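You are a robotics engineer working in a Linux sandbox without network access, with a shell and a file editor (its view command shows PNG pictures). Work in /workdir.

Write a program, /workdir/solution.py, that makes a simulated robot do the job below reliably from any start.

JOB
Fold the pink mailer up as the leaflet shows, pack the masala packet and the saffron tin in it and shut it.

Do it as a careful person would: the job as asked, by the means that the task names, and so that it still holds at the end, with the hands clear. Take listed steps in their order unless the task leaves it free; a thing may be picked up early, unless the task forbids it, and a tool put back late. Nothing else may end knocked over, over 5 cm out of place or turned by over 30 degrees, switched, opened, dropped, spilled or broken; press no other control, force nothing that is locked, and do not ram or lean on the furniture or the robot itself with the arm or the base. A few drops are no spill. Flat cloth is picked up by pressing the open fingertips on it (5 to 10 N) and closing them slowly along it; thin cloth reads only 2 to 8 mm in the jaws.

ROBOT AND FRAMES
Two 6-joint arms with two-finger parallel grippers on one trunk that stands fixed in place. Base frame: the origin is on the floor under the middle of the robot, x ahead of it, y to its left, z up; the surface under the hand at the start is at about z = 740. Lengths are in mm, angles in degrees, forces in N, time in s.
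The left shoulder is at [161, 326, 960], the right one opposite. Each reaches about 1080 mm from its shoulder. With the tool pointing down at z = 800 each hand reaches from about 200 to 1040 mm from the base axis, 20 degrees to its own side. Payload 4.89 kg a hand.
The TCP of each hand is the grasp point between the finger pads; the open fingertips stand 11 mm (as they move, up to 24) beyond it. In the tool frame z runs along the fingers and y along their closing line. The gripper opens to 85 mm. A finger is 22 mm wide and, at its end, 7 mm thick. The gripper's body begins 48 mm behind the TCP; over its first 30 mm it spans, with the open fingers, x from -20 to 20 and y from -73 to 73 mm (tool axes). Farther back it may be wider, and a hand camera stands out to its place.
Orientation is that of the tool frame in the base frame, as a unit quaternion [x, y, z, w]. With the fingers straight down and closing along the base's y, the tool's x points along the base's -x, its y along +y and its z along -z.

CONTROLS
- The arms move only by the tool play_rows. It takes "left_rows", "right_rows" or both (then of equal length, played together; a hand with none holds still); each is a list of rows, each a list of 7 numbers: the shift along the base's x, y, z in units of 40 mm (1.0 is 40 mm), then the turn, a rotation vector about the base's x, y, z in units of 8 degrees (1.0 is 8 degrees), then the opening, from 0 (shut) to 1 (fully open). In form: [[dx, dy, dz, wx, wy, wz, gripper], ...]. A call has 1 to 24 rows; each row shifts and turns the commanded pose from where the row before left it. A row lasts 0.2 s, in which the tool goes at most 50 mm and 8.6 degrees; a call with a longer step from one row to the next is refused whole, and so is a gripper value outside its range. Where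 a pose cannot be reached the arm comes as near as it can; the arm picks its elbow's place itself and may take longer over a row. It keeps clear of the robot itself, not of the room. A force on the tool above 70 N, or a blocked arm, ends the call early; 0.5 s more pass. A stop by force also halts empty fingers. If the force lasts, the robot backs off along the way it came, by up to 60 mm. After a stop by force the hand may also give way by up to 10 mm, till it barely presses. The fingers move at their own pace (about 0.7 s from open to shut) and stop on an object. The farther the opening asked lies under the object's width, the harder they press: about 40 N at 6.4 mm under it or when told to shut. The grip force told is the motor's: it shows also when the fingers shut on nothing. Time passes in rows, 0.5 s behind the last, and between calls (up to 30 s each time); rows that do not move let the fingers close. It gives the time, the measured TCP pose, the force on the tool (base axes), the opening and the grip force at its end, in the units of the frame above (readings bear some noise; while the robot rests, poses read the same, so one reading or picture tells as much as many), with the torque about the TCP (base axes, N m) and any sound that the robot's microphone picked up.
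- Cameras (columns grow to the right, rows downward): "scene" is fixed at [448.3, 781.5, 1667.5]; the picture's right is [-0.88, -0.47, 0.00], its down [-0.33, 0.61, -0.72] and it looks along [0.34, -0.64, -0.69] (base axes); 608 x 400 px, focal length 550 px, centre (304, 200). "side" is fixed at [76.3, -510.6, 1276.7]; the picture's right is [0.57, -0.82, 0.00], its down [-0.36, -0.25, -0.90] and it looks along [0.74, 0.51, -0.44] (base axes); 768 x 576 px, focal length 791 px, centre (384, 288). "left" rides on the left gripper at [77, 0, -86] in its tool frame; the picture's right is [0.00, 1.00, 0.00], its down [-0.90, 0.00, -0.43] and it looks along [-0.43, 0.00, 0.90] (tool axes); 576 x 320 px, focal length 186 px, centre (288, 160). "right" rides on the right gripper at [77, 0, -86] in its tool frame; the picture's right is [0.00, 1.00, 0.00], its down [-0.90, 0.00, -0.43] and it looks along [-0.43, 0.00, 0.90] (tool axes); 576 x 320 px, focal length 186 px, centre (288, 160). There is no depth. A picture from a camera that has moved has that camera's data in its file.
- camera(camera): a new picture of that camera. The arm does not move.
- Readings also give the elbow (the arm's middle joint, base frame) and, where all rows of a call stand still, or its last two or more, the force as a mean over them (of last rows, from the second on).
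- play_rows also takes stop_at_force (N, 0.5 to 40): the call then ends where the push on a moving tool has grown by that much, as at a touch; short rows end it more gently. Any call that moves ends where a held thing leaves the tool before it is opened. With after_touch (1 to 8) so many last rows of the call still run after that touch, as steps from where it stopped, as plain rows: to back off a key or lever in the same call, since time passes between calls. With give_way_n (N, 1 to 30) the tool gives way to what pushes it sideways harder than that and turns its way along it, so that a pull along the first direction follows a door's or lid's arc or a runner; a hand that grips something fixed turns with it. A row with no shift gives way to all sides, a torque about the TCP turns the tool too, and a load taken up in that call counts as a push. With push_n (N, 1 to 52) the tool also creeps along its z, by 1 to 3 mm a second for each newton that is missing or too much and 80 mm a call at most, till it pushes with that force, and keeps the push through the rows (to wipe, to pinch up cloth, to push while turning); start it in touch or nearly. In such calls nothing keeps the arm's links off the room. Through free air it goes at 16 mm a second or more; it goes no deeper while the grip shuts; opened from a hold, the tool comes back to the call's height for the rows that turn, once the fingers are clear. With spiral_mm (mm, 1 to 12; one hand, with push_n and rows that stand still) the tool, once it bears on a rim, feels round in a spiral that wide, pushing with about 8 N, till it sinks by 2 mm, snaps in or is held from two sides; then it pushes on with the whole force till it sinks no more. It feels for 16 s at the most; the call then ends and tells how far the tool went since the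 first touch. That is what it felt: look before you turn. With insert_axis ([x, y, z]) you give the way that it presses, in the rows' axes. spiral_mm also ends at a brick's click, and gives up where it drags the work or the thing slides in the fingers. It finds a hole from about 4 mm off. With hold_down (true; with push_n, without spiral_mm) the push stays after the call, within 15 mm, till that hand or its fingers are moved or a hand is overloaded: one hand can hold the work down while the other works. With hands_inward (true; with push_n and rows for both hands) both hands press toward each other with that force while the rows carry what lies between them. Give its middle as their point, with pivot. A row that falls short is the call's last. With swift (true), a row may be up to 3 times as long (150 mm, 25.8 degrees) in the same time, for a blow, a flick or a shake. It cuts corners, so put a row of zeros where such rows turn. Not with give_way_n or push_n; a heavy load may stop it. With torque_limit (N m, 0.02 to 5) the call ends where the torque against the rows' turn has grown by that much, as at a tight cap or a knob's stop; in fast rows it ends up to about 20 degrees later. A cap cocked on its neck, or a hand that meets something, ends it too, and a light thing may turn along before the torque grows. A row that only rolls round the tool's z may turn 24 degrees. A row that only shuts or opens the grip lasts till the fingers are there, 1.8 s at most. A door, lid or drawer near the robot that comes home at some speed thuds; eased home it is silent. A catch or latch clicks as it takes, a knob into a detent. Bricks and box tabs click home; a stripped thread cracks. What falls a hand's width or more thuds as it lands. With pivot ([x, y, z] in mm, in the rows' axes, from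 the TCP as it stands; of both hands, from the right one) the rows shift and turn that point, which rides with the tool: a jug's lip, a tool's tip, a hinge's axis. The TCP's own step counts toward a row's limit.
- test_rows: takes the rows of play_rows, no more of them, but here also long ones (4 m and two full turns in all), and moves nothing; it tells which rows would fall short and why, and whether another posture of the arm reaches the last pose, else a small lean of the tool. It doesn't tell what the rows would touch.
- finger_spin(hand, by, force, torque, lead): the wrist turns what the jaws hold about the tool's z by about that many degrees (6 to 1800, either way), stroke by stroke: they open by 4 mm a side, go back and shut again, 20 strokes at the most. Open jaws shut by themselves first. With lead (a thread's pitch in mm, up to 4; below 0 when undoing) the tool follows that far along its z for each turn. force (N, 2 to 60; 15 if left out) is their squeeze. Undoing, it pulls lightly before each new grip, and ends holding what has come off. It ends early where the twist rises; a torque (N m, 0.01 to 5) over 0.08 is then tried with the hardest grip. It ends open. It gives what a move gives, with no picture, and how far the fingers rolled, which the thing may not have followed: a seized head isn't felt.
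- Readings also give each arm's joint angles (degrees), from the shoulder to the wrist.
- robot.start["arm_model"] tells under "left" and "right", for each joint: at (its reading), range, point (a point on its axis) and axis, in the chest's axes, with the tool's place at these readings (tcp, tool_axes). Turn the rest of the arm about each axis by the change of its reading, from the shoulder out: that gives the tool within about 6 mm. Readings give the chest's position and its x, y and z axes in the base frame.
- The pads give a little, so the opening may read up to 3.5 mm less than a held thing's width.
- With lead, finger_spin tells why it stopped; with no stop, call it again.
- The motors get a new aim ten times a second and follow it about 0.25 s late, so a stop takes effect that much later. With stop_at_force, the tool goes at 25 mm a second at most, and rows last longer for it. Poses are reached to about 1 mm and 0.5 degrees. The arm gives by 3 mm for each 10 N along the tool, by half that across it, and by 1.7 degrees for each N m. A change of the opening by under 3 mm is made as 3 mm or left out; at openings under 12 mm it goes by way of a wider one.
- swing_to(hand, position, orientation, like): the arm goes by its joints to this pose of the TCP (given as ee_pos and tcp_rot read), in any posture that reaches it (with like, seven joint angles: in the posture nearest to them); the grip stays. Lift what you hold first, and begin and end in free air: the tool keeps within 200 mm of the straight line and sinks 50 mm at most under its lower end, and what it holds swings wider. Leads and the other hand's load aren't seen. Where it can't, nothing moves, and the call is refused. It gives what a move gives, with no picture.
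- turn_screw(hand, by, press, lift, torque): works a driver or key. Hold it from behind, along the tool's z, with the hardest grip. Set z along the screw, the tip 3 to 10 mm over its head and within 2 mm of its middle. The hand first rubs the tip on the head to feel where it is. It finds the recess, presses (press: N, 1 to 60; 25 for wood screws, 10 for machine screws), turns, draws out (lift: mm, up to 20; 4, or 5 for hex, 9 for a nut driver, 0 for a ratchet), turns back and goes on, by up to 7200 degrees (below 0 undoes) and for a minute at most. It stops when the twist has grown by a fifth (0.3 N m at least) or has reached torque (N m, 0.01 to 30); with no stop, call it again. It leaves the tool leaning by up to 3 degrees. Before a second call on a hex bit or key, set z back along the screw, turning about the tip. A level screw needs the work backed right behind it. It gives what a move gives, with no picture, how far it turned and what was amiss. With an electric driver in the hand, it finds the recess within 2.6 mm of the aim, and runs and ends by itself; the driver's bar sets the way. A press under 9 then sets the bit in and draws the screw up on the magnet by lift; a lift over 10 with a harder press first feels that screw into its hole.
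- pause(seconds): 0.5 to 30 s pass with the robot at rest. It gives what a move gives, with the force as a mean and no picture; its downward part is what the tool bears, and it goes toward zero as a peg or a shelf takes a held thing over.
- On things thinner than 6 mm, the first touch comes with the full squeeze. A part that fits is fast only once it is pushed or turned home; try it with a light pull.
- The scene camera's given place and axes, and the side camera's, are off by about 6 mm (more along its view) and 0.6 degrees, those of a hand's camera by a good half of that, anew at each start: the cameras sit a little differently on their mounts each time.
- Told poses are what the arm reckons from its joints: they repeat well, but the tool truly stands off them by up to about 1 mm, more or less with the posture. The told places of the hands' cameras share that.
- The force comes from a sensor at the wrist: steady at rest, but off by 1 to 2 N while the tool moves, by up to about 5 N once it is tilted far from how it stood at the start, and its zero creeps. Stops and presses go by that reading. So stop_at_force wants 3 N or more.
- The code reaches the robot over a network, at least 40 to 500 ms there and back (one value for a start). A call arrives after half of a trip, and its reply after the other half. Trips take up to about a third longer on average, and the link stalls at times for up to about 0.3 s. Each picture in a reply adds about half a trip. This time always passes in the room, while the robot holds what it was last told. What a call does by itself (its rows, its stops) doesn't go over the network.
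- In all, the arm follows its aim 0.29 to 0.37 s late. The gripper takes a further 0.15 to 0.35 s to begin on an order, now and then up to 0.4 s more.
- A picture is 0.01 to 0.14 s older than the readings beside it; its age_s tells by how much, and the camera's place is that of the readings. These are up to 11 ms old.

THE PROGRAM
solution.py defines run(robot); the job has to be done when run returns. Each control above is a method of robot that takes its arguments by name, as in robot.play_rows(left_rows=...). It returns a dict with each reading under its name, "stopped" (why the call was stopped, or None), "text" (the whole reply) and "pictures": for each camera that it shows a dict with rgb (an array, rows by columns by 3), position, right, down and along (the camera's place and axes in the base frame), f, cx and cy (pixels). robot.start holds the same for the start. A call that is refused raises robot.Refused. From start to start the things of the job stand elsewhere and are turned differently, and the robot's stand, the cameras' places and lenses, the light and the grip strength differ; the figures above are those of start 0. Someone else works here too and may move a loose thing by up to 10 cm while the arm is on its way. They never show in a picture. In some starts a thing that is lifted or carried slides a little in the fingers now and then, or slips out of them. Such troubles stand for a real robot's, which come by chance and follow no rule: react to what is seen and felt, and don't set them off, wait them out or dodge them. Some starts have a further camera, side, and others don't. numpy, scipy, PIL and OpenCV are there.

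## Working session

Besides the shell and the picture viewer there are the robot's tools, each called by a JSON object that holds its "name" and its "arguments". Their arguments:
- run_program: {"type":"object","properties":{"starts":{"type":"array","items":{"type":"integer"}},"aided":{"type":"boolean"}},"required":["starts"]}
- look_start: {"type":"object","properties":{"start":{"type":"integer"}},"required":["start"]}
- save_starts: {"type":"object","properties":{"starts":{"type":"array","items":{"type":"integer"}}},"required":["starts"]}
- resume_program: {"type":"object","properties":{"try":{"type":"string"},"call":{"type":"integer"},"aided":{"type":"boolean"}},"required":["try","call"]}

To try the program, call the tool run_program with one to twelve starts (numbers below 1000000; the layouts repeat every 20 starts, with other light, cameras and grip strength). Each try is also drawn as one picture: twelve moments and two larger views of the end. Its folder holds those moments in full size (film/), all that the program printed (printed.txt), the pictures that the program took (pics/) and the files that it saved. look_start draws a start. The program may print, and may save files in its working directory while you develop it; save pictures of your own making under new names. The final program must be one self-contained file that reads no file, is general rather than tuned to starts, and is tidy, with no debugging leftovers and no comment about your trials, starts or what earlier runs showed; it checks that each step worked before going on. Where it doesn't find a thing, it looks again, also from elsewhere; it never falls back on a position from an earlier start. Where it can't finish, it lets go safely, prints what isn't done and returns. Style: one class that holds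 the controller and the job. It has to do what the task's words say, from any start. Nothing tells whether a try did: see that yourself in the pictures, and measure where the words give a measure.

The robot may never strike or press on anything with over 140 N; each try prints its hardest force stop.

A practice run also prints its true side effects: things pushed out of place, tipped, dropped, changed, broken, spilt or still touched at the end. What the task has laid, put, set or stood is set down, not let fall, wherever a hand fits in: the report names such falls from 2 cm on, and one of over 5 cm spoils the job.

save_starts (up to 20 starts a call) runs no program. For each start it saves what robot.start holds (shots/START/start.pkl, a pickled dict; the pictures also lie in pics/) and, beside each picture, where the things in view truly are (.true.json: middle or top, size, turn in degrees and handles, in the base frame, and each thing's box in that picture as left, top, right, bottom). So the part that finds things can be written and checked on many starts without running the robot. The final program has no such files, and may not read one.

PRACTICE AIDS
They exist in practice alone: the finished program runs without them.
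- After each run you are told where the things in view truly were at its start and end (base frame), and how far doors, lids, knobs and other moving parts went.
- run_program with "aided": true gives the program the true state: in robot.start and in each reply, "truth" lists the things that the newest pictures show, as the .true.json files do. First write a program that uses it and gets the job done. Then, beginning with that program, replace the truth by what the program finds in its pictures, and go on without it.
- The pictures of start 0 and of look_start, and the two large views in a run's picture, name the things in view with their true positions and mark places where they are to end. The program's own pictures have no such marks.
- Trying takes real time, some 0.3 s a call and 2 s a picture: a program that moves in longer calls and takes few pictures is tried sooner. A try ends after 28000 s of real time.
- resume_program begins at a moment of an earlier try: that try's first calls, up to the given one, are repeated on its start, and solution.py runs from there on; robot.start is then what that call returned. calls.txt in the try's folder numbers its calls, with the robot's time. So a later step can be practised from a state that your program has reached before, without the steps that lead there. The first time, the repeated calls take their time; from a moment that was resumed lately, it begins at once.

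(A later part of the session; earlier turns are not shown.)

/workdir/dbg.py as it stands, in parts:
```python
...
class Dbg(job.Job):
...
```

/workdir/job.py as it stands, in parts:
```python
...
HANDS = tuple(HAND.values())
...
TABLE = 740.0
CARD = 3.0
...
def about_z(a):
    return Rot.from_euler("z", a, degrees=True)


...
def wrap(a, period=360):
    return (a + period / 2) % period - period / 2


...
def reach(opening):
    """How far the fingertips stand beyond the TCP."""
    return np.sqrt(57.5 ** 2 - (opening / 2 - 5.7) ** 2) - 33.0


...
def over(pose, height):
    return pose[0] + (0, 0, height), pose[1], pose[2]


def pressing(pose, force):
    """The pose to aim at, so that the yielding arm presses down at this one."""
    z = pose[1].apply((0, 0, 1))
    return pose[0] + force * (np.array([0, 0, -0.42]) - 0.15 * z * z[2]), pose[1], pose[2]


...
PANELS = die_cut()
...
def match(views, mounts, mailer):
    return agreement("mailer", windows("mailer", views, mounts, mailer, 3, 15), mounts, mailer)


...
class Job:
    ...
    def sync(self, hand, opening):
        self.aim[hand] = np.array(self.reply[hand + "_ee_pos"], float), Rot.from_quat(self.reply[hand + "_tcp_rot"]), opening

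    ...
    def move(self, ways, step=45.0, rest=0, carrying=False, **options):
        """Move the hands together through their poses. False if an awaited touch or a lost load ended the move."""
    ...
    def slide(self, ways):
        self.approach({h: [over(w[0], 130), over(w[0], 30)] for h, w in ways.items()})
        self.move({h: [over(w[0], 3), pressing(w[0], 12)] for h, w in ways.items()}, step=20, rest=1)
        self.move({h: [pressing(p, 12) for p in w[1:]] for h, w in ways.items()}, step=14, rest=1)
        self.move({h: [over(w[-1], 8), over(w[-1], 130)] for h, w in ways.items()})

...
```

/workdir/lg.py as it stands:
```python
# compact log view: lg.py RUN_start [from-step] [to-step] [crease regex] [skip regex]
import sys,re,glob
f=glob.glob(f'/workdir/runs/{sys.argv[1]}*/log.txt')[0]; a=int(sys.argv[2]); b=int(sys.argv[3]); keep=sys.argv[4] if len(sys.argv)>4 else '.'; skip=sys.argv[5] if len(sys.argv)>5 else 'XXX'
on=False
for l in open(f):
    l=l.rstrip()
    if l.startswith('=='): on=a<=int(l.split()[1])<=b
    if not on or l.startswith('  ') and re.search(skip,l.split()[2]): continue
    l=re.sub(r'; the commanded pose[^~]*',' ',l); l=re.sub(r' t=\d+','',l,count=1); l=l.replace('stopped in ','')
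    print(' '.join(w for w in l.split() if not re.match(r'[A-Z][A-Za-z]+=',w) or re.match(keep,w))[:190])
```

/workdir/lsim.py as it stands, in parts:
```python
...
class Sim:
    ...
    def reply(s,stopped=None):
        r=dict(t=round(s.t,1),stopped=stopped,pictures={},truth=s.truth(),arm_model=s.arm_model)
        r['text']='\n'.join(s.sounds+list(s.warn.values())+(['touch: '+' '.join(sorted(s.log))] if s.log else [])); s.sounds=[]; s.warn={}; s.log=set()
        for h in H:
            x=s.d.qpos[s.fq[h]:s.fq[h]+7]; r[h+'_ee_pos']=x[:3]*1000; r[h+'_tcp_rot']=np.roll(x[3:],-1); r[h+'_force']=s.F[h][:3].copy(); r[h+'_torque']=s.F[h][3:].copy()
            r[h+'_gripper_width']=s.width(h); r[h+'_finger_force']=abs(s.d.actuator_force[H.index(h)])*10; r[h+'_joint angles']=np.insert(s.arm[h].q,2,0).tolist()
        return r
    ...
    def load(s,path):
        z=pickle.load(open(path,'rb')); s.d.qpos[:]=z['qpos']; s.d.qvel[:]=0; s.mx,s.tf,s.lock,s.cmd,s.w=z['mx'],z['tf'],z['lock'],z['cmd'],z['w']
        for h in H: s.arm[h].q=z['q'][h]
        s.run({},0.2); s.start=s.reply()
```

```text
truly, at the start (base frame, mm): pink mailer middle [743.0, 6.0, 741.0], turned -120.0 degrees; masala packet middle [795.0, 307.0, 749.0], turned 122.0 degrees; pink mailer inside top [746.0, 4.0, 743.0], turned -120.0 degrees; saffron tin middle [808.0, -295.0, 749.0], turned -176.0 degrees; pink mailer left front ear middle [724.0, 143.0, 741.0], turned to -0.0 degrees (shut 90.0, open 0.0); pink mailer left inner wall middle [839.0, 173.0, 741.0], turned to 0.0 degrees (shut 90.0, open 0.0); pink mailer left wall top middle [821.0, 142.0, 741.0], turned to 0.0 degrees (shut 90.0, open 0.0); pink mailer left outer wall middle [803.0, 111.0, 741.0], turned to -0.0 degrees (shut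 90.0, open 0.0); pink mailer front wall middle [668.0, 49.0, 741.0], turned to 0.0 degrees (shut 90.0, open 0.0); pink mailer left back ear middle [871.0, 58.0, 741.0], turned to 0.0 degrees (shut 90.0, open 0.0); pink mailer back wall middle [818.0, -37.0, 741.0], turned to -0.0 degrees (shut 90.0, open 0.0); pink mailer right front ear middle [615.0, -45.0, 741.0], turned to -0.0 degrees (shut 90.0, open 0.0); pink mailer left lid wing middle [942.0, 8.0, 741.0], turned to 0.0 degrees (shut 90.0, open 0.0); pink mailer right outer wall middle [683.0, -98.0, 741.0], turned to -0.0 degrees (shut 90.0, open 0.0)
truly, at the end (base frame, mm): pink mailer middle [679.0, 7.0, 742.0], turned -101.0 degrees; masala packet middle [795.0, 307.0, 749.0], turned 122.0 degrees; pink mailer inside top [683.0, 6.0, 743.0], turned -101.0 degrees; saffron tin middle [807.0, -353.0, 749.0], turned -176.0 degrees; pink mailer right front ear middle [574.0, -83.0, 742.0], turned to 0.0 degrees (shut 90.0, open 0.0); pink mailer left front ear middle [617.0, 131.0, 742.0], turned to 0.0 degrees (shut 90.0, open 0.0); pink mailer right inner wall middle [641.0, -181.0, 741.0], turned to 0.3 degrees (shut 90.0, open 0.0); pink mailer right wall top middle [648.0, -147.0, 742.0], turned to -0.3 degrees (shut 90.0, open 0.0); pink mailer right outer wall middle [655.0, -111.0, 742.0], turned to -0.0 degrees (shut 90.0, open 0.0); pink mailer front wall middle [595.0, 24.0, 742.0], turned to 0.0 degrees (shut 90.0, open 0.0); pink mailer left outer wall middle [703.0, 126.0, 742.0], turned to 0.0 degrees (shut 90.0, open 0.0); pink mailer left wall top middle [710.0, 161.0, 742.0], turned to -0.3 degrees (shut 90.0, open 0.0); pink mailer left inner wall middle [717.0, 196.0, 742.0], turned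 to 0.3 degrees (shut 90.0, open 0.0); pink mailer right back ear middle [741.0, -116.0, 742.0], turned to 0.0 degrees (shut 90.0, open 0.0); pink mailer left back ear middle [784.0, 97.0, 742.0], turned to 0.0 degrees (shut 90.0, open 0.0); pink mailer back wall middle [764.0, -10.0, 742.0], turned to 0.0 degrees (shut 90.0, open 0.0)
truly, parts that move: pink mailer left front ear turns from 90 (shut) to 0 (open) degrees: -0 at the start, -0 to -0 on the way, 0 at the end; pink mailer left inner wall turns from 90 (shut) to 0 (open) degrees: 0 at the start, 0 to 0.3 on the way, 0.3 at the end; pink mailer left wall top turns from 90 (shut) to 0 (open) degrees: 0 at the start, -0.3 to 0 on the way, -0.3 at the end; pink mailer left outer wall turns from 90 (shut) to 0 (open) degrees: -0 at the start, -0 to 0.1 on the way, 0 at the end; pink mailer front wall turns from 90 (shut) to 0 (open) degrees: 0 at the start, 0 to 0 on the way, 0 at the end; pink mailer left back ear turns from 90 (shut) to 0 (open) degrees: 0 at the start, 0 to 0 on the way, 0 at the end; pink mailer back wall turns from 90 (shut) to 0 (open) degrees: -0 at the start, -0 to -0 on the way, 0 at the end; pink mailer right front ear turns from 90 (shut) to 0 (open) degrees: -0 at the start, -0 to -0 on the way, 0 at the end
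lay the blank at the table's edge: stopped in row 23 (left hand): the force on the tool passed its limit at 70 N (the readings are from after the stop); the commanded pose is now the measured one
lay the blank at the table's edge: stopped in row 4 (left hand): the force on the tool passed its limit at 70 N (the readings are from after the stop); the commanded pose is now the measured one
Stopped at 'lay the blank at the table's edge': it did not work. Not done: lay the blank at the table's edge, crease the back wall, fold the back wall, fold the front wall, fold the right ears, fold the left ears, raise the left wall, raise the right wall, roll the side walls in, pack the tin, pack the packet, fold the tuck, tuck the lid in, press the lid shut.

start 53: the program ran to its end; ended at 585 s after 451 calls; force stops 0; side effects: none; picture: runs/042_start53/film.png
truly, at the start (base frame, mm): pink mailer middle [744.0, -123.0, 741.0], turned -66.0 degrees; masala packet middle [672.0, 368.0, 749.0], turned 178.0 degrees; pink mailer inside top [748.0, -121.0, 743.0], turned -66.0 degrees; saffron tin middle [707.0, -341.0, 749.0], turned 14.0 degrees; pink mailer left inner wall middle [665.0, 52.0, 741.0], turned to 0.0 degrees (shut 90.0, open 0.0); pink mailer left wall top middle [679.0, 20.0, 741.0], turned to 0.0 degrees (shut 90.0, open 0.0); pink mailer left front ear middle [622.0, -59.0, 741.0], turned to -0.0 degrees (shut 90.0, open 0.0); pink mailer left outer wall middle [694.0, -13.0, 741.0], turned to -0.0 degrees (shut 90.0, open 0.0); pink mailer left back ear middle [777.0, 11.0, 741.0], turned to 0.0 degrees (shut 90.0, open 0.0); pink mailer front wall middle [665.0, -159.0, 741.0], turned to 0.0 degrees (shut 90.0, open 0.0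); pink mailer left lid wing middle [859.0, 39.0, 741.0], turned to 0.0 degrees (shut 90.0, open 0.0); pink mailer back wall middle [823.0, -87.0, 741.0], turned to -0.0 degrees (shut 90.0, open 0.0)
truly, at the end (base frame, mm): pink mailer right wall top middle [644.0, -87.0, 806.0], turned to 91.9 degrees (shut 90.0, open 0.0); pink mailer left wall top middle [648.0, 83.0, 807.0], turned to 90.3 degrees (shut 90.0, open 0.0); pink mailer right lid wing middle [645.0, -79.0, 780.0], turned to 89.1 degrees (shut 90.0, open 0.0); pink mailer right outer wall middle [644.0, -90.0, 774.0], turned to 89.6 degrees (shut 90.0, open 0.0); pink mailer right inner wall middle [644.0, -83.0, 774.0], turned to 87.5 degrees (shut 90.0, open 0.0); pink mailer left lid wing middle [649.0, 76.0, 780.0], turned to 89.1 degrees (shut 90.0, open 0.0); pink mailer left outer wall middle [648.0, 87.0, 774.0], turned to 89.6 degrees (shut 90.0, open 0.0); pink mailer left inner wall middle [647.0, 80.0, 775.0], turned to 89.1 degrees (shut 90.0, open 0.0); pink mailer front wall middle [591.0, -1.0, 774.0], turned to 89.3 degrees (shut 90.0, open 0.0); pink mailer lid middle [646.0, -2.0, 804.0], turned to 91.5 degrees (shut 90.0, open 0.0)
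truly, parts that move: pink mailer left inner wall turns from 90 (shut) to 0 (open) degrees: 0 at the start, -0.6 to 108.6 on the way, 89.1 at the end; pink mailer left wall top turns from 90 (shut) to 0 (open) degrees: 0 at the start, -0.4 to 98.5 on the way, 90.3 at the end; pink mailer left front ear turns from 90 (shut) to 0 (open) degrees: -0 at the start, -1.5 to 154 on the way, 89.5 at the end; pink mailer left outer wall turns from 90 (shut) to 0 (open) degrees: -0 at the start, -0.3 to 94.4 on the way, 89.6 at the end; pink mailer left back ear turns from 90 (shut) to 0 (open) degrees: 0 at the start, -0.5 to 153.2 on the way, 89.5 at the end; pink mailer front wall turns from 90 (shut) to 0 (open) degrees: 0 at the start, 0 to 135.4 on the way, 89.3 at the end; pink mailer left lid wing turns from 90 (shut) to 0 (open) degrees: 0 at the start, -0.8 to 95.6 on the way, 89.1 at the end; pink mailer back wall turns from 90 (shut) to 0 (open) degrees: -0 at the start, -0 to 134.6 on the way, 91.1 at the end
The mailer is folded, packed and shut.

start 54: the program ran to its end; ended at 592 s after 488 calls; force stops 0; side effects: none; picture: runs/042_start54/film.png
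truly, at the start (base frame, mm): pink mailer middle [817.0, -49.0, 741.0], turned 131.0 degrees; masala packet middle [792.0, 262.0, 749.0], turned -102.0 degrees; pink mailer inside top [814.0, -52.0, 743.0], turned 131.0 degrees; saffron tin middle [868.0, -378.0, 749.0], turned 48.0 degrees; pink mailer right inner wall middle [692.0, 96.0, 741.0], turned to 0.0 degrees (shut 90.0, open 0.0); pink mailer right wall top middle [715.0, 69.0, 741.0], turned to 0.0 degrees (shut 90.0, open 0.0); pink mailer right outer wall middle [738.0, 42.0, 741.0], turned to -0.0 degrees (shut 90.0, open 0.0); pink mailer right front ear middle [811.0, 89.0, 741.0], turned to -0.0 degrees (shut 90.0, open 0.0); pink mailer right back ear middle [682.0, -23.0, 741.0], turned to 0.0 degrees (shut 90.0, open 0.0); pink mailer front wall middle [882.0, 7.0, 741.0], turned to 0.0 degrees (shut 90.0, open 0.0); pink mailer right lid wing middle [621.0, -85.0, 741.0], turned to 0.0 degrees (shut 90.0, open 0.0); pink mailer back wall middle [751.0, -106.0, 741.0], turned to -0.0 degrees (shut 90.0, open 0.0); pink mailer lid middle [687.0, -161.0, 741.0], turned to -0.0 degrees (shut 90.0, open 0.0)
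truly, at the end (base frame, mm): pink mailer left wall top middle [704.0, 89.0, 806.0], turned to 90.4 degrees (shut 90.0, open 0.0); pink mailer right wall top middle [703.0, -82.0, 806.0], turned to 90.7 degrees (shut 90.0, open 0.0); pink mailer left lid wing middle [705.0, 81.0, 780.0], turned to 89.1 degrees (shut 90.0, open 0.0); pink mailer left outer wall middle [704.0, 92.0, 774.0], turned to 89.6 degrees (shut 90.0, open 0.0); pink mailer right outer wall middle [703.0, -85.0, 774.0], turned to 89.6 degrees (shut 90.0, open 0.0); pink mailer right lid wing middle [704.0, -74.0, 780.0], turned to 89.1 degrees (shut 90.0, open 0.0); pink mailer left inner wall middle [704.0, 85.0, 774.0], turned to 88.9 degrees (shut 90.0, open 0.0); pink mailer right inner wall middle [703.0, -78.0, 774.0], turned to 88.6 degrees (shut 90.0, open 0.0); pink mailer front wall middle [649.0, 4.0, 774.0], turned to 89.3 degrees (shut 90.0, open 0.0); pink mailer lid middle [704.0, 4.0, 804.0], turned to 91.5 degrees (shut 90.0, open 0.0); pink mailer back wall middle [757.0, 3.0, 774.0], turned to 91.1 degrees (shut 90.0, open 0.0)
truly, parts that move: pink mailer right inner wall turns from 90 (shut) to 0 (open) degrees: 0 at the start, 0 to 107.3 on the way, 88.6 at the end; pink mailer right wall top turns from 90 (shut) to 0 (open) degrees: 0 at the start, -0.7 to 99.4 on the way, 90.7 at the end; pink mailer right outer wall turns from 90 (shut) to 0 (open) degrees: -0 at the start, -0.1 to 95.8 on the way, 89.6 at the end; pink mailer right front ear turns from 90 (shut) to 0 (open) degrees: -0 at the start, -0.3 to 157.6 on the way, 89.5 at the end; pink mailer right back ear turns from 90 (shut) to 0 (open) degrees: 0 at the start, -0.8 to 155.2 on the way, 89.5 at the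 end; pink mailer front wall turns from 90 (shut) to 0 (open) degrees: 0 at the start, 0 to 134.3 on the way, 89.3 at the end; pink mailer right lid wing turns from 90 (shut) to 0 (open) degrees: 0 at the start, -0.3 to 94.3 on the way, 89.1 at the end; pink mailer back wall turns from 90 (shut) to 0 (open) degrees: -0 at the start, -0.1 to 134.7 on the way, 91.1 at the end
The mailer is folded, packed and shut.

start 55: the program ran to its end; ended at 585 s after 492 calls; force stops 0; side effects: none; picture: runs/042_start55/film.png
truly, at the start (base frame, mm): pink mailer middle [765.0, 0.0, 741.0], turned -62.0 degrees; masala packet middle [925.0, 355.0, 749.0], turned 72.0 degrees; pink mailer inside top [768.0, 2.0, 743.0], turned -62.0 degrees; saffron tin middle [729.0, -289.0, 749.0], turned 132.0 degrees; pink mailer left inner wall middle [675.0, 170.0, 741.0], turned to 0.0 degrees (shut 90.0, open 0.0); pink mailer left wall top middle [692.0, 139.0, 741.0], turned to 0.0 degrees (shut 90.0, open 0.0); pink mailer right front ear middle [740.0, -136.0, 741.0], turned to -0.0 degrees (shut 90.0, open 0.0); pink mailer left outer wall middle [709.0, 107.0, 741.0], turned to -0.0 degrees (shut 90.0, open 0.0); pink mailer front wall middle [689.0, -40.0, 741.0], turned to 0.0 degrees (shut 90.0, open 0.0); pink mailer left back ear middle [790.0, 136.0, 741.0], turned to 0.0 degrees (shut 90.0, open 0.0); pink mailer left front ear middle [639.0, 57.0, 741.0], turned to -0.0 degrees (shut 90.0, open 0.0); pink mailer left lid wing middle [870.0, 169.0, 741.0], turned to 0.0 degrees (shut 90.0, open 0.0); pink mailer right outer wall middle [821.0, -107.0, 741.0], turned to -0.0 degrees (shut 90.0, open 0.0); pink mailer right wall top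 middle [838.0, -139.0, 741.0], turned to 0.0 degrees (shut 90.0, open 0.0); pink mailer right inner wall middle [854.0, -170.0, 741.0], turned to 0.0 degrees (shut 90.0, open 0.0); pink mailer back wall middle [842.0, 41.0, 741.0], turned to -0.0 degrees (shut 90.0, open 0.0)
truly, at the end (base frame, mm): pink mailer right wall top middle [696.0, -90.0, 806.0], turned to 90.5 degrees (shut 90.0, open 0.0); pink mailer left wall top middle [699.0, 81.0, 807.0], turned to 90.4 degrees (shut 90.0, open 0.0); pink mailer right lid wing middle [698.0, -82.0, 780.0], turned to 89.1 degrees (shut 90.0, open 0.0); pink mailer right outer wall middle [696.0, -93.0, 774.0], turned to 89.6 degrees (shut 90.0, open 0.0); pink mailer right inner wall middle [696.0, -86.0, 774.0], turned to 88.9 degrees (shut 90.0, open 0.0); pink mailer left lid wing middle [701.0, 73.0, 780.0], turned to 89.1 degrees (shut 90.0, open 0.0); pink mailer left outer wall middle [699.0, 84.0, 774.0], turned to 89.6 degrees (shut 90.0, open 0.0); pink mailer left inner wall middle [699.0, 77.0, 775.0], turned to 89.0 degrees (shut 90.0, open 0.0); pink mailer front wall middle [643.0, -4.0, 774.0], turned to 89.3 degrees (shut 90.0, open 0.0); pink mailer lid middle [698.0, -5.0, 804.0], turned to 91.5 degrees (shut 90.0, open 0.0); pink mailer back wall middle [751.0, -6.0, 774.0], turned to 91.0 degrees (shut 90.0, open 0.0)
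truly, parts that move: pink mailer left inner wall turns from 90 (shut) to 0 (open) degrees: 0 at the start, 0 to 110.2 on the way, 89 at the end; pink mailer left wall top turns from 90 (shut) to 0 (open) degrees: 0 at the start, -0.4 to 99.3 on the way, 90.4 at the end; pink mailer right front ear turns from 90 (shut) to 0 (open) degrees: -0 at the start, -0 to 156.2 on the way, 89.5 at the end; pink mailer left outer wall turns from 90 (shut) to 0 (open) degrees: -0 at the start, -0.1 to 94.5 on the way, 89.6 at the end; pink mailer front wall turns from 90 (shut) to 0 (open) degrees: 0 at the start, 0 to 133.1 on the way, 89.3 at the end; pink mailer left back ear turns from 90 (shut) to 0 (open) degrees: 0 at the start, -0.8 to 152.4 on the way, 89.5 at the end; pink mailer left front ear turns from 90 (shut) to 0 (open) degrees: -0 at the start, -0 to 154.7 on the way, 89.5 at the end; pink mailer left lid wing turns from 90 (shut) to 0 (open) degrees: 0 at the start, -0.4 to 94.7 on the way, 89.1 at the end
The mailer is folded, packed and shut.

start 56: the program ran to its end; ended at 583 s after 444 calls; force stops 0; side effects: none; picture: runs/042_start56/film.png
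truly, at the start (base frame, mm): pink mailer middle [735.0, 29.0, 741.0], turned -69.0 degrees; masala packet middle [851.0, 347.0, 749.0], turned -101.0 degrees; pink mailer inside top [739.0, 30.0, 743.0], turned -69.0 degrees; saffron tin middle [782.0, -314.0, 749.0], turned 38.0 degrees; pink mailer left inner wall middle [667.0, 209.0, 741.0], turned to 0.0 degrees (shut 90.0, open 0.0); pink mailer left wall top middle [679.0, 176.0, 741.0], turned to 0.0 degrees (shut 90.0, open 0.0); pink mailer left back ear middle [776.0, 161.0, 741.0], turned to 0.0 degrees (shut 90.0, open 0.0); pink mailer left outer wall middle [692.0, 142.0, 741.0], turned to -0.0 degrees (shut 90.0, open 0.0); pink mailer left lid wing middle [859.0, 184.0, 741.0], turned to 0.0 degrees (shut 90.0, open 0.0); pink mailer left front ear middle [617.0, 101.0, 741.0], turned to -0.0 degrees (shut 90.0, open 0.0); pink mailer back wall middle [816.0, 60.0, 741.0], turned to -0.0 degrees (shut 90.0, open 0.0); pink mailer lid middle [895.0, 90.0, 741.0], turned to -0.0 degrees (shut 90.0, open 0.0); pink mailer front wall middle [654.0, -1.0, 741.0], turned to 0.0 degrees (shut 90.0, open 0.0); pink mailer right front ear middle [694.0, -103.0, 741.0], turned to -0.0 degrees (shut 90.0, open 0.0); pink mailer right inner wall middle [803.0, -151.0, 741.0], turned to 0.0 degrees (shut 90.0, open 0.0); pink mailer tuck flap middle [971.0, 118.0, 741.0], turned to -0.0 degrees (shut 90.0, open 0.0)
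truly, at the end (base frame, mm): pink mailer right wall top middle [701.0, -86.0, 807.0], turned to 90.0 degrees (shut 90.0, open 0.0); pink mailer left wall top middle [701.0, 85.0, 806.0], turned to 91.2 degrees (shut 90.0, open 0.0); pink mailer right lid wing middle [702.0, -78.0, 780.0], turned to 89.1 degrees (shut 90.0, open 0.0); pink mailer right outer wall middle [701.0, -89.0, 774.0], turned to 89.6 degrees (shut 90.0, open 0.0); pink mailer left lid wing middle [702.0, 77.0, 780.0], turned to 89.1 degrees (shut 90.0, open 0.0); pink mailer left outer wall middle [701.0, 88.0, 774.0], turned to 89.6 degrees (shut 90.0, open 0.0); pink mailer right inner wall middle [701.0, -82.0, 775.0], turned to 89.4 degrees (shut 90.0, open 0.0); pink mailer left inner wall middle [701.0, 81.0, 774.0], turned to 88.1 degrees (shut 90.0, open 0.0); pink mailer front wall middle [646.0, -1.0, 774.0], turned to 89.3 degrees (shut 90.0, open 0.0); pink mailer tuck flap middle [649.0, -1.0, 773.0], turned to 88.1 degrees (shut 90.0, open 0.0); pink mailer lid middle [701.0, -1.0, 804.0], turned to 91.5 degrees (shut 90.0, open 0.0); pink mailer back wall middle [754.0, -1.0, 774.0], turned to 91.1 degrees (shut 90.0, open 0.0)
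truly, parts that move: pink mailer left inner wall turns from 90 (shut) to 0 (open) degrees: 0 at the start, 0 to 105.5 on the way, 88.1 at the end; pink mailer left wall top turns from 90 (shut) to 0 (open) degrees: 0 at the start, -0.5 to 98.6 on the way, 91.2 at the end; pink mailer left back ear turns from 90 (shut) to 0 (open) degrees: 0 at the start, -0.4 to 152.1 on the way, 89.5 at the end; pink mailer left outer wall turns from 90 (shut) to 0 (open) degrees: -0 at the start, -0.1 to 95 on the way, 89.6 at the end; pink mailer left lid wing turns from 90 (shut) to 0 (open) degrees: 0 at the start, -0.5 to 96.2 on the way, 89.1 at the end; pink mailer left front ear turns from 90 (shut) to 0 (open) degrees: -0 at the start, -0.3 to 153.8 on the way, 89.5 at the end; pink mailer back wall turns from 90 (shut) to 0 (open) degrees: -0 at the start, -0.1 to 134.4 on the way, 91.1 at the end; pink mailer lid turns from 90 (shut) to 0 (open) degrees: -0 at the start, -2.1 to 91.5 on the way, 91.5 at the end
The mailer is folded, packed and shut.

start 57: the program ran to its end; ended at 601 s after 465 calls; force stops 0; side effects: none; picture: runs/042_start57/film.png
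truly, at the start (base frame, mm): pink mailer middle [746.0, -22.0, 741.0], turned -115.0 degrees; masala packet middle [736.0, 315.0, 749.0], turned -145.0 degrees; pink mailer inside top [750.0, -24.0, 743.0], turned -115.0 degrees; saffron tin middle [823.0, -350.0, 749.0], turned -1.0 degrees; pink mailer right inner wall middle [665.0, -197.0, 741.0], turned to 0.0 degrees (shut 90.0, open 0.0); pink mailer right wall top middle [680.0, -165.0, 741.0], turned to 0.0 degrees (shut 90.0, open 0.0); pink mailer right outer wall middle [695.0, -132.0, 741.0], turned to -0.0 degrees (shut 90.0, open 0.0); pink mailer right back ear middle [778.0, -157.0, 741.0], turned to 0.0 degrees (shut 90.0, open 0.0); pink mailer left front ear middle [715.0, 112.0, 741.0], turned to -0.0 degrees (shut 90.0, open 0.0); pink mailer front wall middle [668.0, 14.0, 741.0], turned to 0.0 degrees (shut 90.0, open 0.0); pink mailer right lid wing middle [859.0, -186.0, 741.0], turned to 0.0 degrees (shut 90.0, open 0.0); pink mailer right front ear middle [623.0, -85.0, 741.0], turned to -0.0 degrees (shut 90.0, open 0.0); pink mailer left outer wall middle [798.0, 87.0, 741.0], turned to -0.0 degrees (shut 90.0, open 0.0); pink mailer left wall top middle [813.0, 120.0, 741.0], turned to 0.0 degrees (shut 90.0, open 0.0); pink mailer left inner wall middle [828.0, 152.0, 741.0], turned to 0.0 degrees (shut 90.0, open 0.0); pink mailer back wall middle [825.0, -59.0, 741.0], turned to -0.0 degrees (shut 90.0, open 0.0)
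truly, at the end (base frame, mm): pink mailer left wall top middle [700.0, 86.0, 806.0], turned to 90.8 degrees (shut 90.0, open 0.0); pink mailer right wall top middle [699.0, -84.0, 807.0], turned to 90.4 degrees (shut 90.0, open 0.0); pink mailer left lid wing middle [702.0, 78.0, 780.0], turned to 89.1 degrees (shut 90.0, open 0.0); pink mailer left outer wall middle [700.0, 89.0, 774.0], turned to 89.6 degrees (shut 90.0, open 0.0); pink mailer right outer wall middle [699.0, -88.0, 774.0], turned to 89.6 degrees (shut 90.0, open 0.0); pink mailer left inner wall middle [700.0, 82.0, 774.0], turned to 88.6 degrees (shut 90.0, open 0.0); pink mailer right inner wall middle [699.0, -81.0, 775.0], turned to 89.0 degrees (shut 90.0, open 0.0); pink mailer front wall middle [645.0, 1.0, 774.0], turned to 89.3 degrees (shut 90.0, open 0.0); pink mailer lid middle [700.0, 1.0, 804.0], turned to 91.5 degrees (shut 90.0, open 0.0)
truly, parts that move: pink mailer right inner wall turns from 90 (shut) to 0 (open) degrees: 0 at the start, 0 to 106 on the way, 89 at the end; pink mailer right wall top turns from 90 (shut) to 0 (open) degrees: 0 at the start, -0.6 to 99.2 on the way, 90.4 at the end; pink mailer right outer wall turns from 90 (shut) to 0 (open) degrees: -0 at the start, -0.1 to 95.1 on the way, 89.6 at the end; pink mailer right back ear turns from 90 (shut) to 0 (open) degrees: 0 at the start, -0.4 to 153.1 on the way, 89.5 at the end; pink mailer left front ear turns from 90 (shut) to 0 (open) degrees: -0 at the start, -0 to 153.5 on the way, 89.5 at the end; pink mailer front wall turns from 90 (shut) to 0 (open) degrees: 0 at the start, 0 to 133.6 on the way, 89.3 at the end; pink mailer right lid wing turns from 90 (shut) to 0 (open) degrees: 0 at the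 start, 0 to 94.6 on the way, 89.1 at the end; pink mailer right front ear turns from 90 (shut) to 0 (open) degrees: -0 at the start, -0 to 155.6 on the way, 89.5 at the end
The mailer is folded, packed and shut.
```

```bash
cd /workdir
python sm.py 042 | cut -c1-420; python lg.py 042_start52 3 3 XX | cut -c1-170
```

```text
042_start46 fails {1: 1, 12: 2, 13: 1} walls ['88', '87'] seats 6 err [2.9, 2.4, 1.1]
    saf [16. 18.  1.5] true [13.7 15.7 12. ] -9 | saf [46.4 19.7 3.5] true [44.7 16.8 12. ] -9 | mas [-16.1  1.7  0.2] true [-16.6  4.  12. ] -0
042_start47 fails {12: 2, 13: 1} walls ['89', '88'] seats 6 err [3.5, 1.7, 0.8]
    saf [15.5 20.4 0.5] true [13.4 21.2 12. ] -12 | saf [45.7 20.2 4.5] true [43.7 20.5 12. ] -10 | held mas 0.2 tips [-19.1  -4.7  96.3] true [-19.4  -6.1  99. ] 1 tilt 3 | mas [-19.2  2.3  0.3] true [-18.4  3.8 12. ] 0
042_start48 fails {2: 1, 12: 2, 13: 1} walls ['89', '87'] seats 6 err [3.0, 1.1, 0.7]
    saf [16.2 19.8 4.4] true [14.7 19.8 12. ] -2 | saf [45.6 19.4 1.7] true [43.7 20.4 12. ] -2 | mas [-19.5  2.1 -0.8] true [-19.  3.9 12. ] 0
042_start49 fails {1: 1, 2: 1, 12: 2, 13: 1} walls ['88', '88'] seats 6 err [2.1, 1.3, 0.6]
    saf [11.8 19.  2.4] true [13.3 17.3 12. ] -29 | saf [45.8 19.3 0.7] true [47.4 18.1 12. ] -29 | mas [-17.9  1.4 -0.6] true [-17.  2.1 12. ] -0
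042_start50 fails {1: 1, 2: 1, 12: 2, 13: 1} walls ['89', '87'] seats 6 err [2.0, 1.8, 0.9]
    saf [15.8 19.1 -0.2] true [15.3 16.3 12. ] 6 | saf [46. 19.7 -0.4] true [45.2 16.9 12. ] 6 | mas [-16.3  1.6  0.2] true [-17.1  2.2 12. ] -0
042_start51 fails {1: 1, 2: 1, 12: 2, 13: 1} walls ['88', '87'] seats 6 err [3.0, 0.7, 0.6]
    saf [13.6 17.6 5.4] true [14.4 20. 12. ] 8 | saf [45.1 18.7 3.8] true [46.4 21.8 12. ] 8 | mas [-19.  1.9 -0.1] true [-18.2  4.1 12. ] -0
042_start52 fails {2: 1} walls None seats 0 err [0.7, 1.2, 0.3]
    [3]  44 t=54 slide L(-113,-174,0) F(1,-2,4) w0.0 R(204,35,3) F(-0,-0,2) w0.0 STOP stopped in row 23 (left hand): the force on the too | [3]  Stuck stopped in row 23 (left hand): the force on the tool passed its limit at 70 N (the readings are from | [3]  59 t=71 slide L(-191,30,3) F(-0,-1,1) w0.0 R(191,31,3) F(-0,-0,2) w0.0 STOP stopped in row 4 (left hand): the force on the tool  | [3]  Stuck stopped in row 4 (l
042_start53 fails {2: 1, 12: 2, 13: 1} walls ['87', '86'] seats 6 err [2.1, 0.8, 0.9]
    saf [15.4 18.9 1.5] true [14.9 18.7 12. ] 14 | saf [45.3 20.4 3.7] true [44.9 20. 12. ] 15 | mas [-18.8  3.1 -0.7] true [-18.3  4.2 12. ] -0
042_start54 fails {1: 1, 2: 1, 12: 2, 13: 1} walls ['86', '86'] seats 6 err [2.8, 2.0, 0.5]
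    saf [12.3 16.8 1.5] true [14.6 16.1 12. ] 47 | saf [45.8 20. -1.2] true [47.5 18.9 12. ] 47 | mas [-18.7  0.8 -0.3] true [-17.6  1.1 12. ] -0
042_start55 fails {2: 1, 12: 2, 13: 2} walls ['88', '88'] seats 6 err [2.8, 0.9, 0.8]
    saf [16.3 19.4 0. ] true [16.2 19.6 12. ] -56 | saf [46.2 20.3 1.5] true [45.2 20.9 12. ] -56 | [13]  388 t=458 bring L(-181,-5,94) F(-0,-1,-0) w43.7 STOP stopped in row 17 (left hand): the held thing left the tool; the commanded  | mas [-17.2  1.4  0.2] true [-18.7  2.1 12. ] 1
042_start56 fails {1: 1, 12: 2, 13: 1} walls ['86', '86'] seats 6 err [2.0, 1.3, 0.5]
    saf [12.6 17.4 3.7] true [14.4 15.4 12. ] 29 | saf [46.6 20.6 -0.5] true [47.4 19.2 12. ] 29 | mas [-17.6  2.7 -0.8] true [-17.8  3.3 12. ] -0
042_start57 fails {2: 1, 12: 2, 13: 1} walls ['87', '87'] seats 6 err [2.2, 1.6, 1.1]
    saf [15.3 18.5 -0.5] true [13.4 14.9 12. ] -6 | saf [43.9 18.  0.6] true [43.4 16.4 12. ] -5 | mas [-19.1  1.9 -0.1] true [-18.9  3.3 12. ] -0
== 3 lay the blank at the table's edge call 37 real 34
38 slide L(-191,30,33) F(0,-0,0) w0.0 R(190,30,32) F(-0,0,0) w0.0
#c 42 slide4 False 0.96 true 1.7
43 slide L(-191,30,3) F(1,-3,12) w0.0 R(190,30,3) F(2,-2,14) w0.0
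44 slide L(-113,-174,0) F(1,-2,4) w0.0 R(204,35,3) F(-0,-0,2) w0.0 STOP row 23 (left hand): the force on the tool passed its limit at 70 N (the readings are from after th
!! Stuck row 23 (left hand): the force on the tool passed its limit at 70 N (the readings are from after the stop)
45 back_off L(-113,-174,70) F(-0,-1,-0) w0.0
46 back_off L(-112,-175,200) F(-1,-0,-0) w0.0
47 back_off R(205,35,72) F(0,-0,0) w0.0
48 back_off R(205,35,200) F(0,-0,0) w0.0
49 look L(-21,-271,209) F(2,-0,-0) w0.0 R(257,-112,209) F(-0,0,-0) w0.0
#53 (0.4s) look5 in 111.2 y 7.6 yaw -101.2 err(0.7,0.6,-0.2)
54 slide L(-191,30,32) F(-0,-0,0) w0.0 R(191,30,32) F(-0,-0,0) w0.0
#c 58 slide6 False 0.98 true 1.3
59 slide L(-191,30,3) F(-0,-1,1) w0.0 R(191,31,3) F(-0,-0,2) w0.0 STOP row 4 (left hand): the force on the tool passed its limit at 70 N (the readings are from after the 
!! Stuck row 4 (left hand): the force on the tool passed its limit at 70 N (the readings are from after the stop)
60 back_off L(-191,30,73) F(-0,1,-0) w0.0
61 back_off L(-191,30,200) F(-0,-0,0) w0.0
62 back_off R(191,30,72) F(-0,-0,0) w0.0
63 back_off R(191,30,200) F(0,-0,0) w0.0
64 look L(-119,-188,210) F(1,-1,-1) w0.0 R(196,-126,210) F(-0,-0,-0) w0.0
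#68 (0.4s) look7 in 111.1 y 7.6 yaw -101.2 err(0.6,0.6,-0.2)
```

View /workdir/runs/042_start52/film.png

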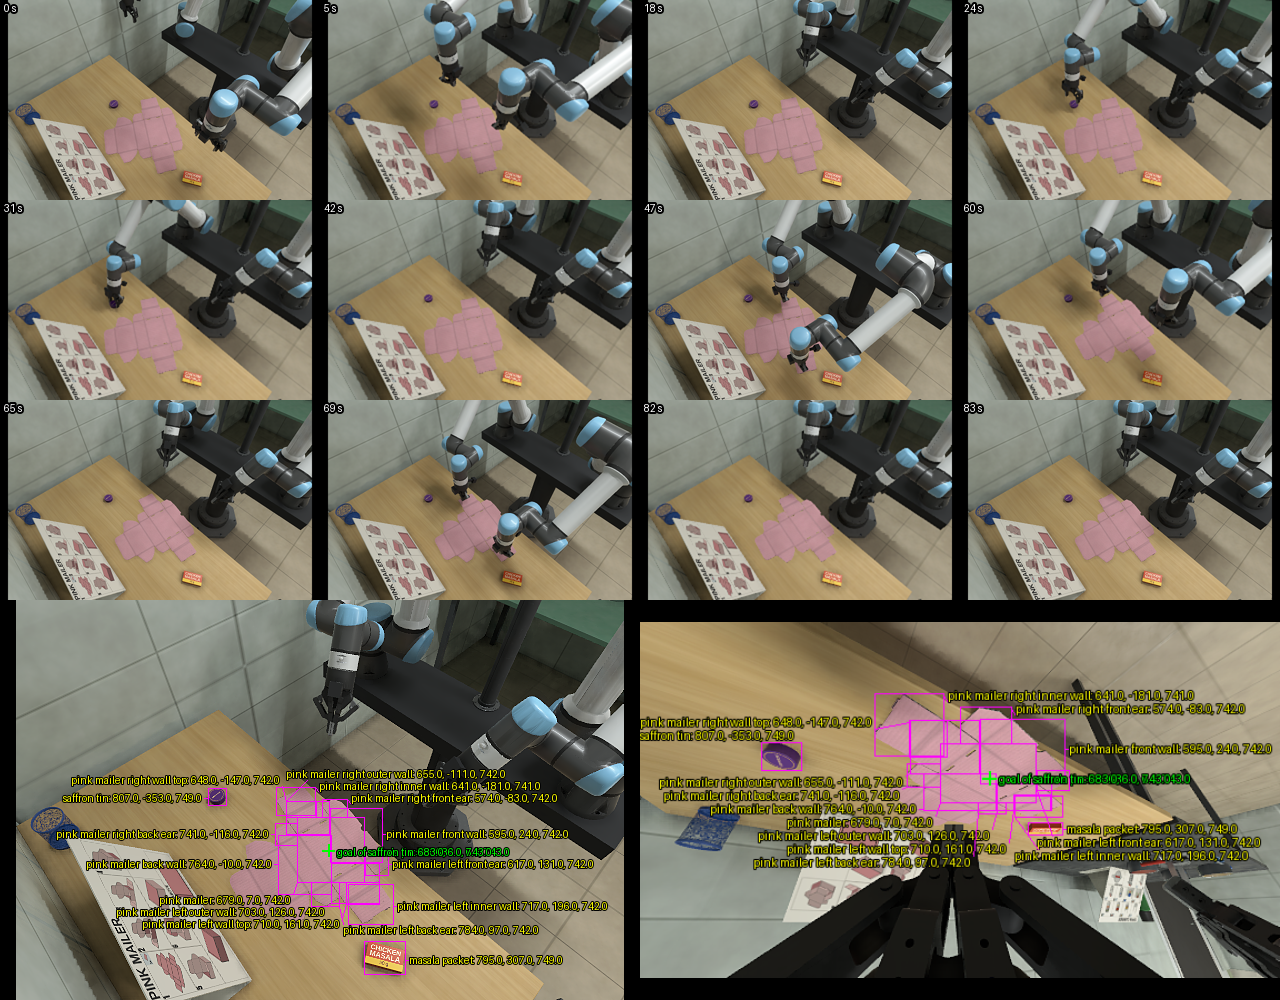

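```bash
cd /workdir && cat > sl.py <<'E'
import sys,re,glob,numpy as np,cv2
from job import *
outl=[np.array(o,np.float32) for _,_,_,o in PANELS.values()]
img=np.zeros((700,700),np.uint8)
for o in outl: cv2.fillConvexPoly(img,(o+350).round().astype(np.int32),1)
img=cv2.morphologyEx(img,cv2.MORPH_CLOSE,np.ones((7,7)))
D=cv2.distanceTransform(img,cv2.DIST_L2,5)-cv2.distanceTransform(1-img,cv2.DIST_L2,5)
rows=[]
for d in sorted(sum((glob.glob(f'runs/{r}*') for r in sys.argv[1:]),[])):
    L=open(d+'/log.txt').read().split('\n'); st=None; sl=[]
    for l in L:
        m=re.search(r'(?:look|survey)\d+ in (\S+) y (\S+) yaw (\S+)',l)
        if m:
            new=np.array(list(map(float,m.groups())))
            if len(sl)>=3:
                for h in (0,1):
                    a,b=sl[1][h],sl[2][h]
                    W=lambda p,s:s[:2]+about_z(s[2]).apply([*p[:2],0])[:2]
                    e=about_z(-new[2]).apply([*(W(b,st)-new[:2]),0])[:2]
                    path=norm(b[:2]-a[:2]); slip=norm(e-a[:2])
                    rows.append((d[5:],'LR'[h],a[:2],round(path),round(slip),round(slip/max(path,1),2),e.round(),round(float(D[int(e[1])+350,int(e[0])+350])),b[2],round(wrap(new[2]-st[2]))))
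            st=new; sl=[]
        elif re.match(r'  \d+ t=\d+ slide',l): sl.append([np.array(list(map(float,x.split(',')))) for x in re.findall(r'[LR]\(([^)]*)\)',l)])
print(len(rows),'tracks; off card',sum(r[7]<0 for r in rows))
for r in rows:
    if r[7]<12: print(*r)
for lo,hi in((10,40),(40,80),(80,130),(130,200),(200,500)):
    f=[r[5] for r in rows if lo<=r[3]<hi]; print(lo,hi,len(f),f and np.percentile(f,(10,50,90,100)).round(2))
E
python sl.py 041 042
```

```text
148 tracks; off card 10
041_start30 L [-191.  -30.] 155 31 0.2 [-211.  -54.] -4 2.0 0
041_start30 R [190.  30.] 48 14 0.3 [199.  41.] 10 3.0 21
041_start42 L [-41. 252.] 189 41 0.22 [-75. 275.] -7 2.0 -1
041_start43 L [ 39. 251.] 179 56 0.32 [ 77. 210.] 8 2.0 -42
041_start45 L [-190.  -31.] 88 17 0.19 [-180.  -44.] 7 2.0 16
042_start47 R [-191.  -31.] 98 27 0.28 [-217.  -25.] 8 2.0 2
042_start47 L [103. 179.] 155 39 0.25 [131. 152.] -6 2.0 -52
042_start48 R [191. -30.] 32 13 0.41 [190. -43.] 8 2.0 -3
042_start49 L [-192.   30.] 214 89 0.42 [-185.  -59.] -8 2.0 17
042_start49 L [-192.  -29.] 56 24 0.42 [-186.  -52.] -1 3.0 4
042_start50 L [-191.  -30.] 154 30 0.19 [-212.  -51.] -2 3.0 0
042_start51 R [192. -31.] 155 34 0.22 [172. -58.] -7 2.0 -31
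042_start52 L [-191.   30.] 218 98 0.45 [-174.  -67.] -16 0.0 18
042_start53 L [-191.   31.] 160 38 0.24 [-229.   26.] -5 2.0 -25
042_start55 R [191. -30.] 94 16 0.17 [191. -46.] 5 2.0 0
042_start56 R [191. -30.] 87 27 0.32 [203. -55.] -5 2.0 1
042_start57 L [-191.  -29.] 93 17 0.19 [-199.  -45.] 6 2.0 0
10 40 29 [0.17 0.28 0.4  0.43]
40 80 20 [0.18 0.32 0.37 0.42]
80 130 34 [0.16 0.24 0.35 0.39]
130 200 30 [0.15 0.2  0.41 0.62]
200 500 11 [0.1  0.22 0.45 0.46]
```

```bash
cd /workdir && cat > solution.py <<'E'
import sys; sys.path.insert(0,'/workdir')
from dbg import *
def run(robot):
    d=Dbg(robot)
    c=pickle.load(open('/workdir/runs/042_start52/d/06_moved.pkl','rb')); d.mailer,d.mounts,d.edge=c['mailer'],c['mounts'],c['edge']
    for h in HANDS: d.sync(h,0.0)
    spots={h:(np.array([*d.aim[h][0][:2],TABLE+CARD+reach(0)]),d.aim[h][1],0.0) for h in HANDS}
    print({h:(d.aim[h][0]-spots[h][0]).round(1).tolist() for h in HANDS})
    for mode in ('fast','faster','gentle'):
        out=[]
        for i in range(8):
            try:
                if mode=='gentle':
                    d.move({h:[over(s,4)]*2 for h,s in spots.items()},step=15)
                    d.move({h:pressing(s,12) for h,s in spots.items()},step=4,rest=1)
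                else: d.move({h:[over(s,3),pressing(s,12)] for h,s in spots.items()},step=20 if mode=='fast' else 30,rest=1)
                out.append([round(d.reply[h+'_force'][2]) for h in HANDS])
            except Stuck as e: out.append(str(e)[11:30]+str(e)[68:78])
            d.move({h:over(s,30) for h,s in spots.items()},rest=3)
        print(mode,out)
E
ls runs/042_start52/d
```

```text
01_survey.pkl
02_moved.pkl
03_look.pkl
04_moved.pkl
05_look.pkl
06_moved.pkl
07_look.pkl
ck00.ck
ck01.ck
ck02.ck
ck03.ck
```

{"name": "resume_program", "arguments": {"try": "042_start52", "call": 58}}

```text
start 52: the program ran to its end; ended at 156 s after 56 calls; force stops 1, the hardest at 70 N; side effects: none; picture: runs/043_start52/film.png
truly, at the start (base frame, mm): pink mailer middle [743.0, 6.0, 741.0], turned -120.0 degrees; masala packet middle [795.0, 307.0, 749.0], turned 122.0 degrees; pink mailer inside top [746.0, 4.0, 743.0], turned -120.0 degrees; saffron tin middle [808.0, -295.0, 749.0], turned -176.0 degrees; pink mailer left front ear middle [724.0, 143.0, 741.0], turned to -0.0 degrees (shut 90.0, open 0.0); pink mailer left inner wall middle [839.0, 173.0, 741.0], turned to 0.0 degrees (shut 90.0, open 0.0); pink mailer left wall top middle [821.0, 142.0, 741.0], turned to 0.0 degrees (shut 90.0, open 0.0); pink mailer left outer wall middle [803.0, 111.0, 741.0], turned to -0.0 degrees (shut 90.0, open 0.0); pink mailer front wall middle [668.0, 49.0, 741.0], turned to 0.0 degrees (shut 90.0, open 0.0); pink mailer left back ear middle [871.0, 58.0, 741.0], turned to 0.0 degrees (shut 90.0, open 0.0); pink mailer back wall middle [818.0, -37.0, 741.0], turned to -0.0 degrees (shut 90.0, open 0.0); pink mailer right front ear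 middle [615.0, -45.0, 741.0], turned to -0.0 degrees (shut 90.0, open 0.0); pink mailer left lid wing middle [942.0, 8.0, 741.0], turned to 0.0 degrees (shut 90.0, open 0.0); pink mailer right outer wall middle [683.0, -98.0, 741.0], turned to -0.0 degrees (shut 90.0, open 0.0)
truly, at the end (base frame, mm): pink mailer middle [679.0, 7.0, 742.0], turned -101.0 degrees; masala packet middle [795.0, 307.0, 749.0], turned 122.0 degrees; pink mailer inside top [683.0, 6.0, 743.0], turned -101.0 degrees; saffron tin middle [807.0, -353.0, 749.0], turned -176.0 degrees; pink mailer left inner wall middle [717.0, 196.0, 741.0], turned to 0.2 degrees (shut 90.0, open 0.0); pink mailer right inner wall middle [641.0, -181.0, 742.0], turned to 0.2 degrees (shut 90.0, open 0.0); pink mailer left wall top middle [710.0, 161.0, 742.0], turned to -0.1 degrees (shut 90.0, open 0.0); pink mailer right wall top middle [648.0, -146.0, 742.0], turned to -0.1 degrees (shut 90.0, open 0.0); pink mailer right outer wall middle [655.0, -111.0, 742.0], turned to -0.1 degrees (shut 90.0, open 0.0); pink mailer left outer wall middle [703.0, 126.0, 742.0], turned to -0.1 degrees (shut 90.0, open 0.0); pink mailer right back ear middle [741.0, -116.0, 742.0], turned to 0.0 degrees (shut 90.0, open 0.0); pink mailer left back ear middle [784.0, 97.0, 742.0], turned to 0.0 degrees (shut 90.0, open 0.0); pink mailer left front ear middle [617.0, 131.0, 742.0], turned to 0.0 degrees (shut 90.0, open 0.0); pink mailer right front ear middle [574.0, -82.0, 742.0], turned to 0.0 degrees (shut 90.0, open 0.0); pink mailer right lid wing middle [827.0, -126.0, 742.0], turned to 0.0 degrees (shut 90.0, open 0.0); pink mailer left lid wing middle [867.0, 72.0, 742.0], turned to 0.0 degrees (shut 90.0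, open 0.0)
truly, parts that move: pink mailer left front ear turns from 90 (shut) to 0 (open) degrees: -0 at the start, -0 to -0 on the way, 0 at the end; pink mailer left inner wall turns from 90 (shut) to 0 (open) degrees: 0 at the start, 0 to 0.5 on the way, 0.2 at the end; pink mailer left wall top turns from 90 (shut) to 0 (open) degrees: 0 at the start, -0.4 to 0 on the way, -0.1 at the end; pink mailer left outer wall turns from 90 (shut) to 0 (open) degrees: -0 at the start, -0.1 to 0.1 on the way, -0.1 at the end; pink mailer front wall turns from 90 (shut) to 0 (open) degrees: 0 at the start, 0 to 0 on the way, 0 at the end; pink mailer left back ear turns from 90 (shut) to 0 (open) degrees: 0 at the start, 0 to 0 on the way, 0 at the end; pink mailer back wall turns from 90 (shut) to 0 (open) degrees: -0 at the start, -0 to -0 on the way, 0 at the end; pink mailer right front ear turns from 90 (shut) to 0 (open) degrees: -0 at the start, -0 to -0 on the way, 0 at the end
{'left': [0.0, 0.0, 28.7], 'right': [0.0, 0.0, 28.9]}
fast [[11, 15], [11, 16], [11, 16], [12, 15], [12, 14], [11, 15], [12, 14], [13, 15]]
faster [[12, 14], [12, 15], [12, 16], [13, 14], [12, 14], [13, 14], [12, 14], [12, 15]]
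gentle [[11, 16], [12, 16], [12, 16], [11, 16], [12, 16], [11, 16], [12, 16], [11, 16]]
```

```bash
cd /workdir && grep -rhoE "passed its limit at [0-9.]+ N" runs --include=*.txt | sort | uniq -c; grep -rE "passed its limit" runs --include=log.txt --include=printed.txt | cut -c1-210 | head -20; ls runs/042_start52; sed -n 55,62p runs/042_start52/calls.txt
```

```text
     10 passed its limit at 70 N
runs/034_start30/printed.txt:lay the blank at the table's edge: stopped in row 6 (left hand): the force on the tool passed its limit at 70 N (the readings are from after the stop); the commanded pose is now the
runs/035_start30/log.txt:  55 t=76 slide L(-246,-83,2) F(0,0,2) w0.0 R(46,124,4) F(-1,-1,3) w0.0 | stops so far: 1, the hardest at 70 N STOP stopped in row 6 (left hand): the force on the tool passed its limit 
runs/035_start30/log.txt:!!  Stuck stopped in row 6 (left hand): the force on the tool passed its limit at 70 N (the readings are from after the stop); the commanded pose is now the measured one
runs/035_start30/printed.txt:lay the blank at the table's edge: stopped in row 6 (left hand): the force on the tool passed its limit at 70 N (the readings are from after the stop); the commanded pose is now the
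runs/042_start52/log.txt:  44 t=54 slide L(-113,-174,0) F(1,-2,4) w0.0 R(204,35,3) F(-0,-0,2) w0.0 STOP stopped in row 23 (left hand): the force on the tool passed its limit at 70 N (the readings are from after
runs/042_start52/log.txt:!!  Stuck stopped in row 23 (left hand): the force on the tool passed its limit at 70 N (the readings are from after the stop); the commanded pose is now the measured one
runs/042_start52/log.txt:  59 t=71 slide L(-191,30,3) F(-0,-1,1) w0.0 R(191,31,3) F(-0,-0,2) w0.0 STOP stopped in row 4 (left hand): the force on the tool passed its limit at 70 N (the readings are from after t
runs/042_start52/log.txt:!!  Stuck stopped in row 4 (left hand): the force on the tool passed its limit at 70 N (the readings are from after the stop); the commanded pose is now the measured one
runs/042_start52/printed.txt:lay the blank at the table's edge: stopped in row 23 (left hand): the force on the tool passed its limit at 70 N (the readings are from after the stop); the commanded pose is now th
runs/042_start52/printed.txt:lay the blank at the table's edge: stopped in row 4 (left hand): the force on the tool passed its limit at 70 N (the readings are from after the stop); the commanded pose is now the
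calls.txt
d
film
film.png
log.txt
pics
printed.txt
solution.py
55 69.1 s camera
56 69.3 s camera
57 69.5 s camera
58 69.8 s camera
59 71.4 s play_rows
60 73.0 s play_rows
61 75.2 s play_rows
62 76.8 s play_rows
```

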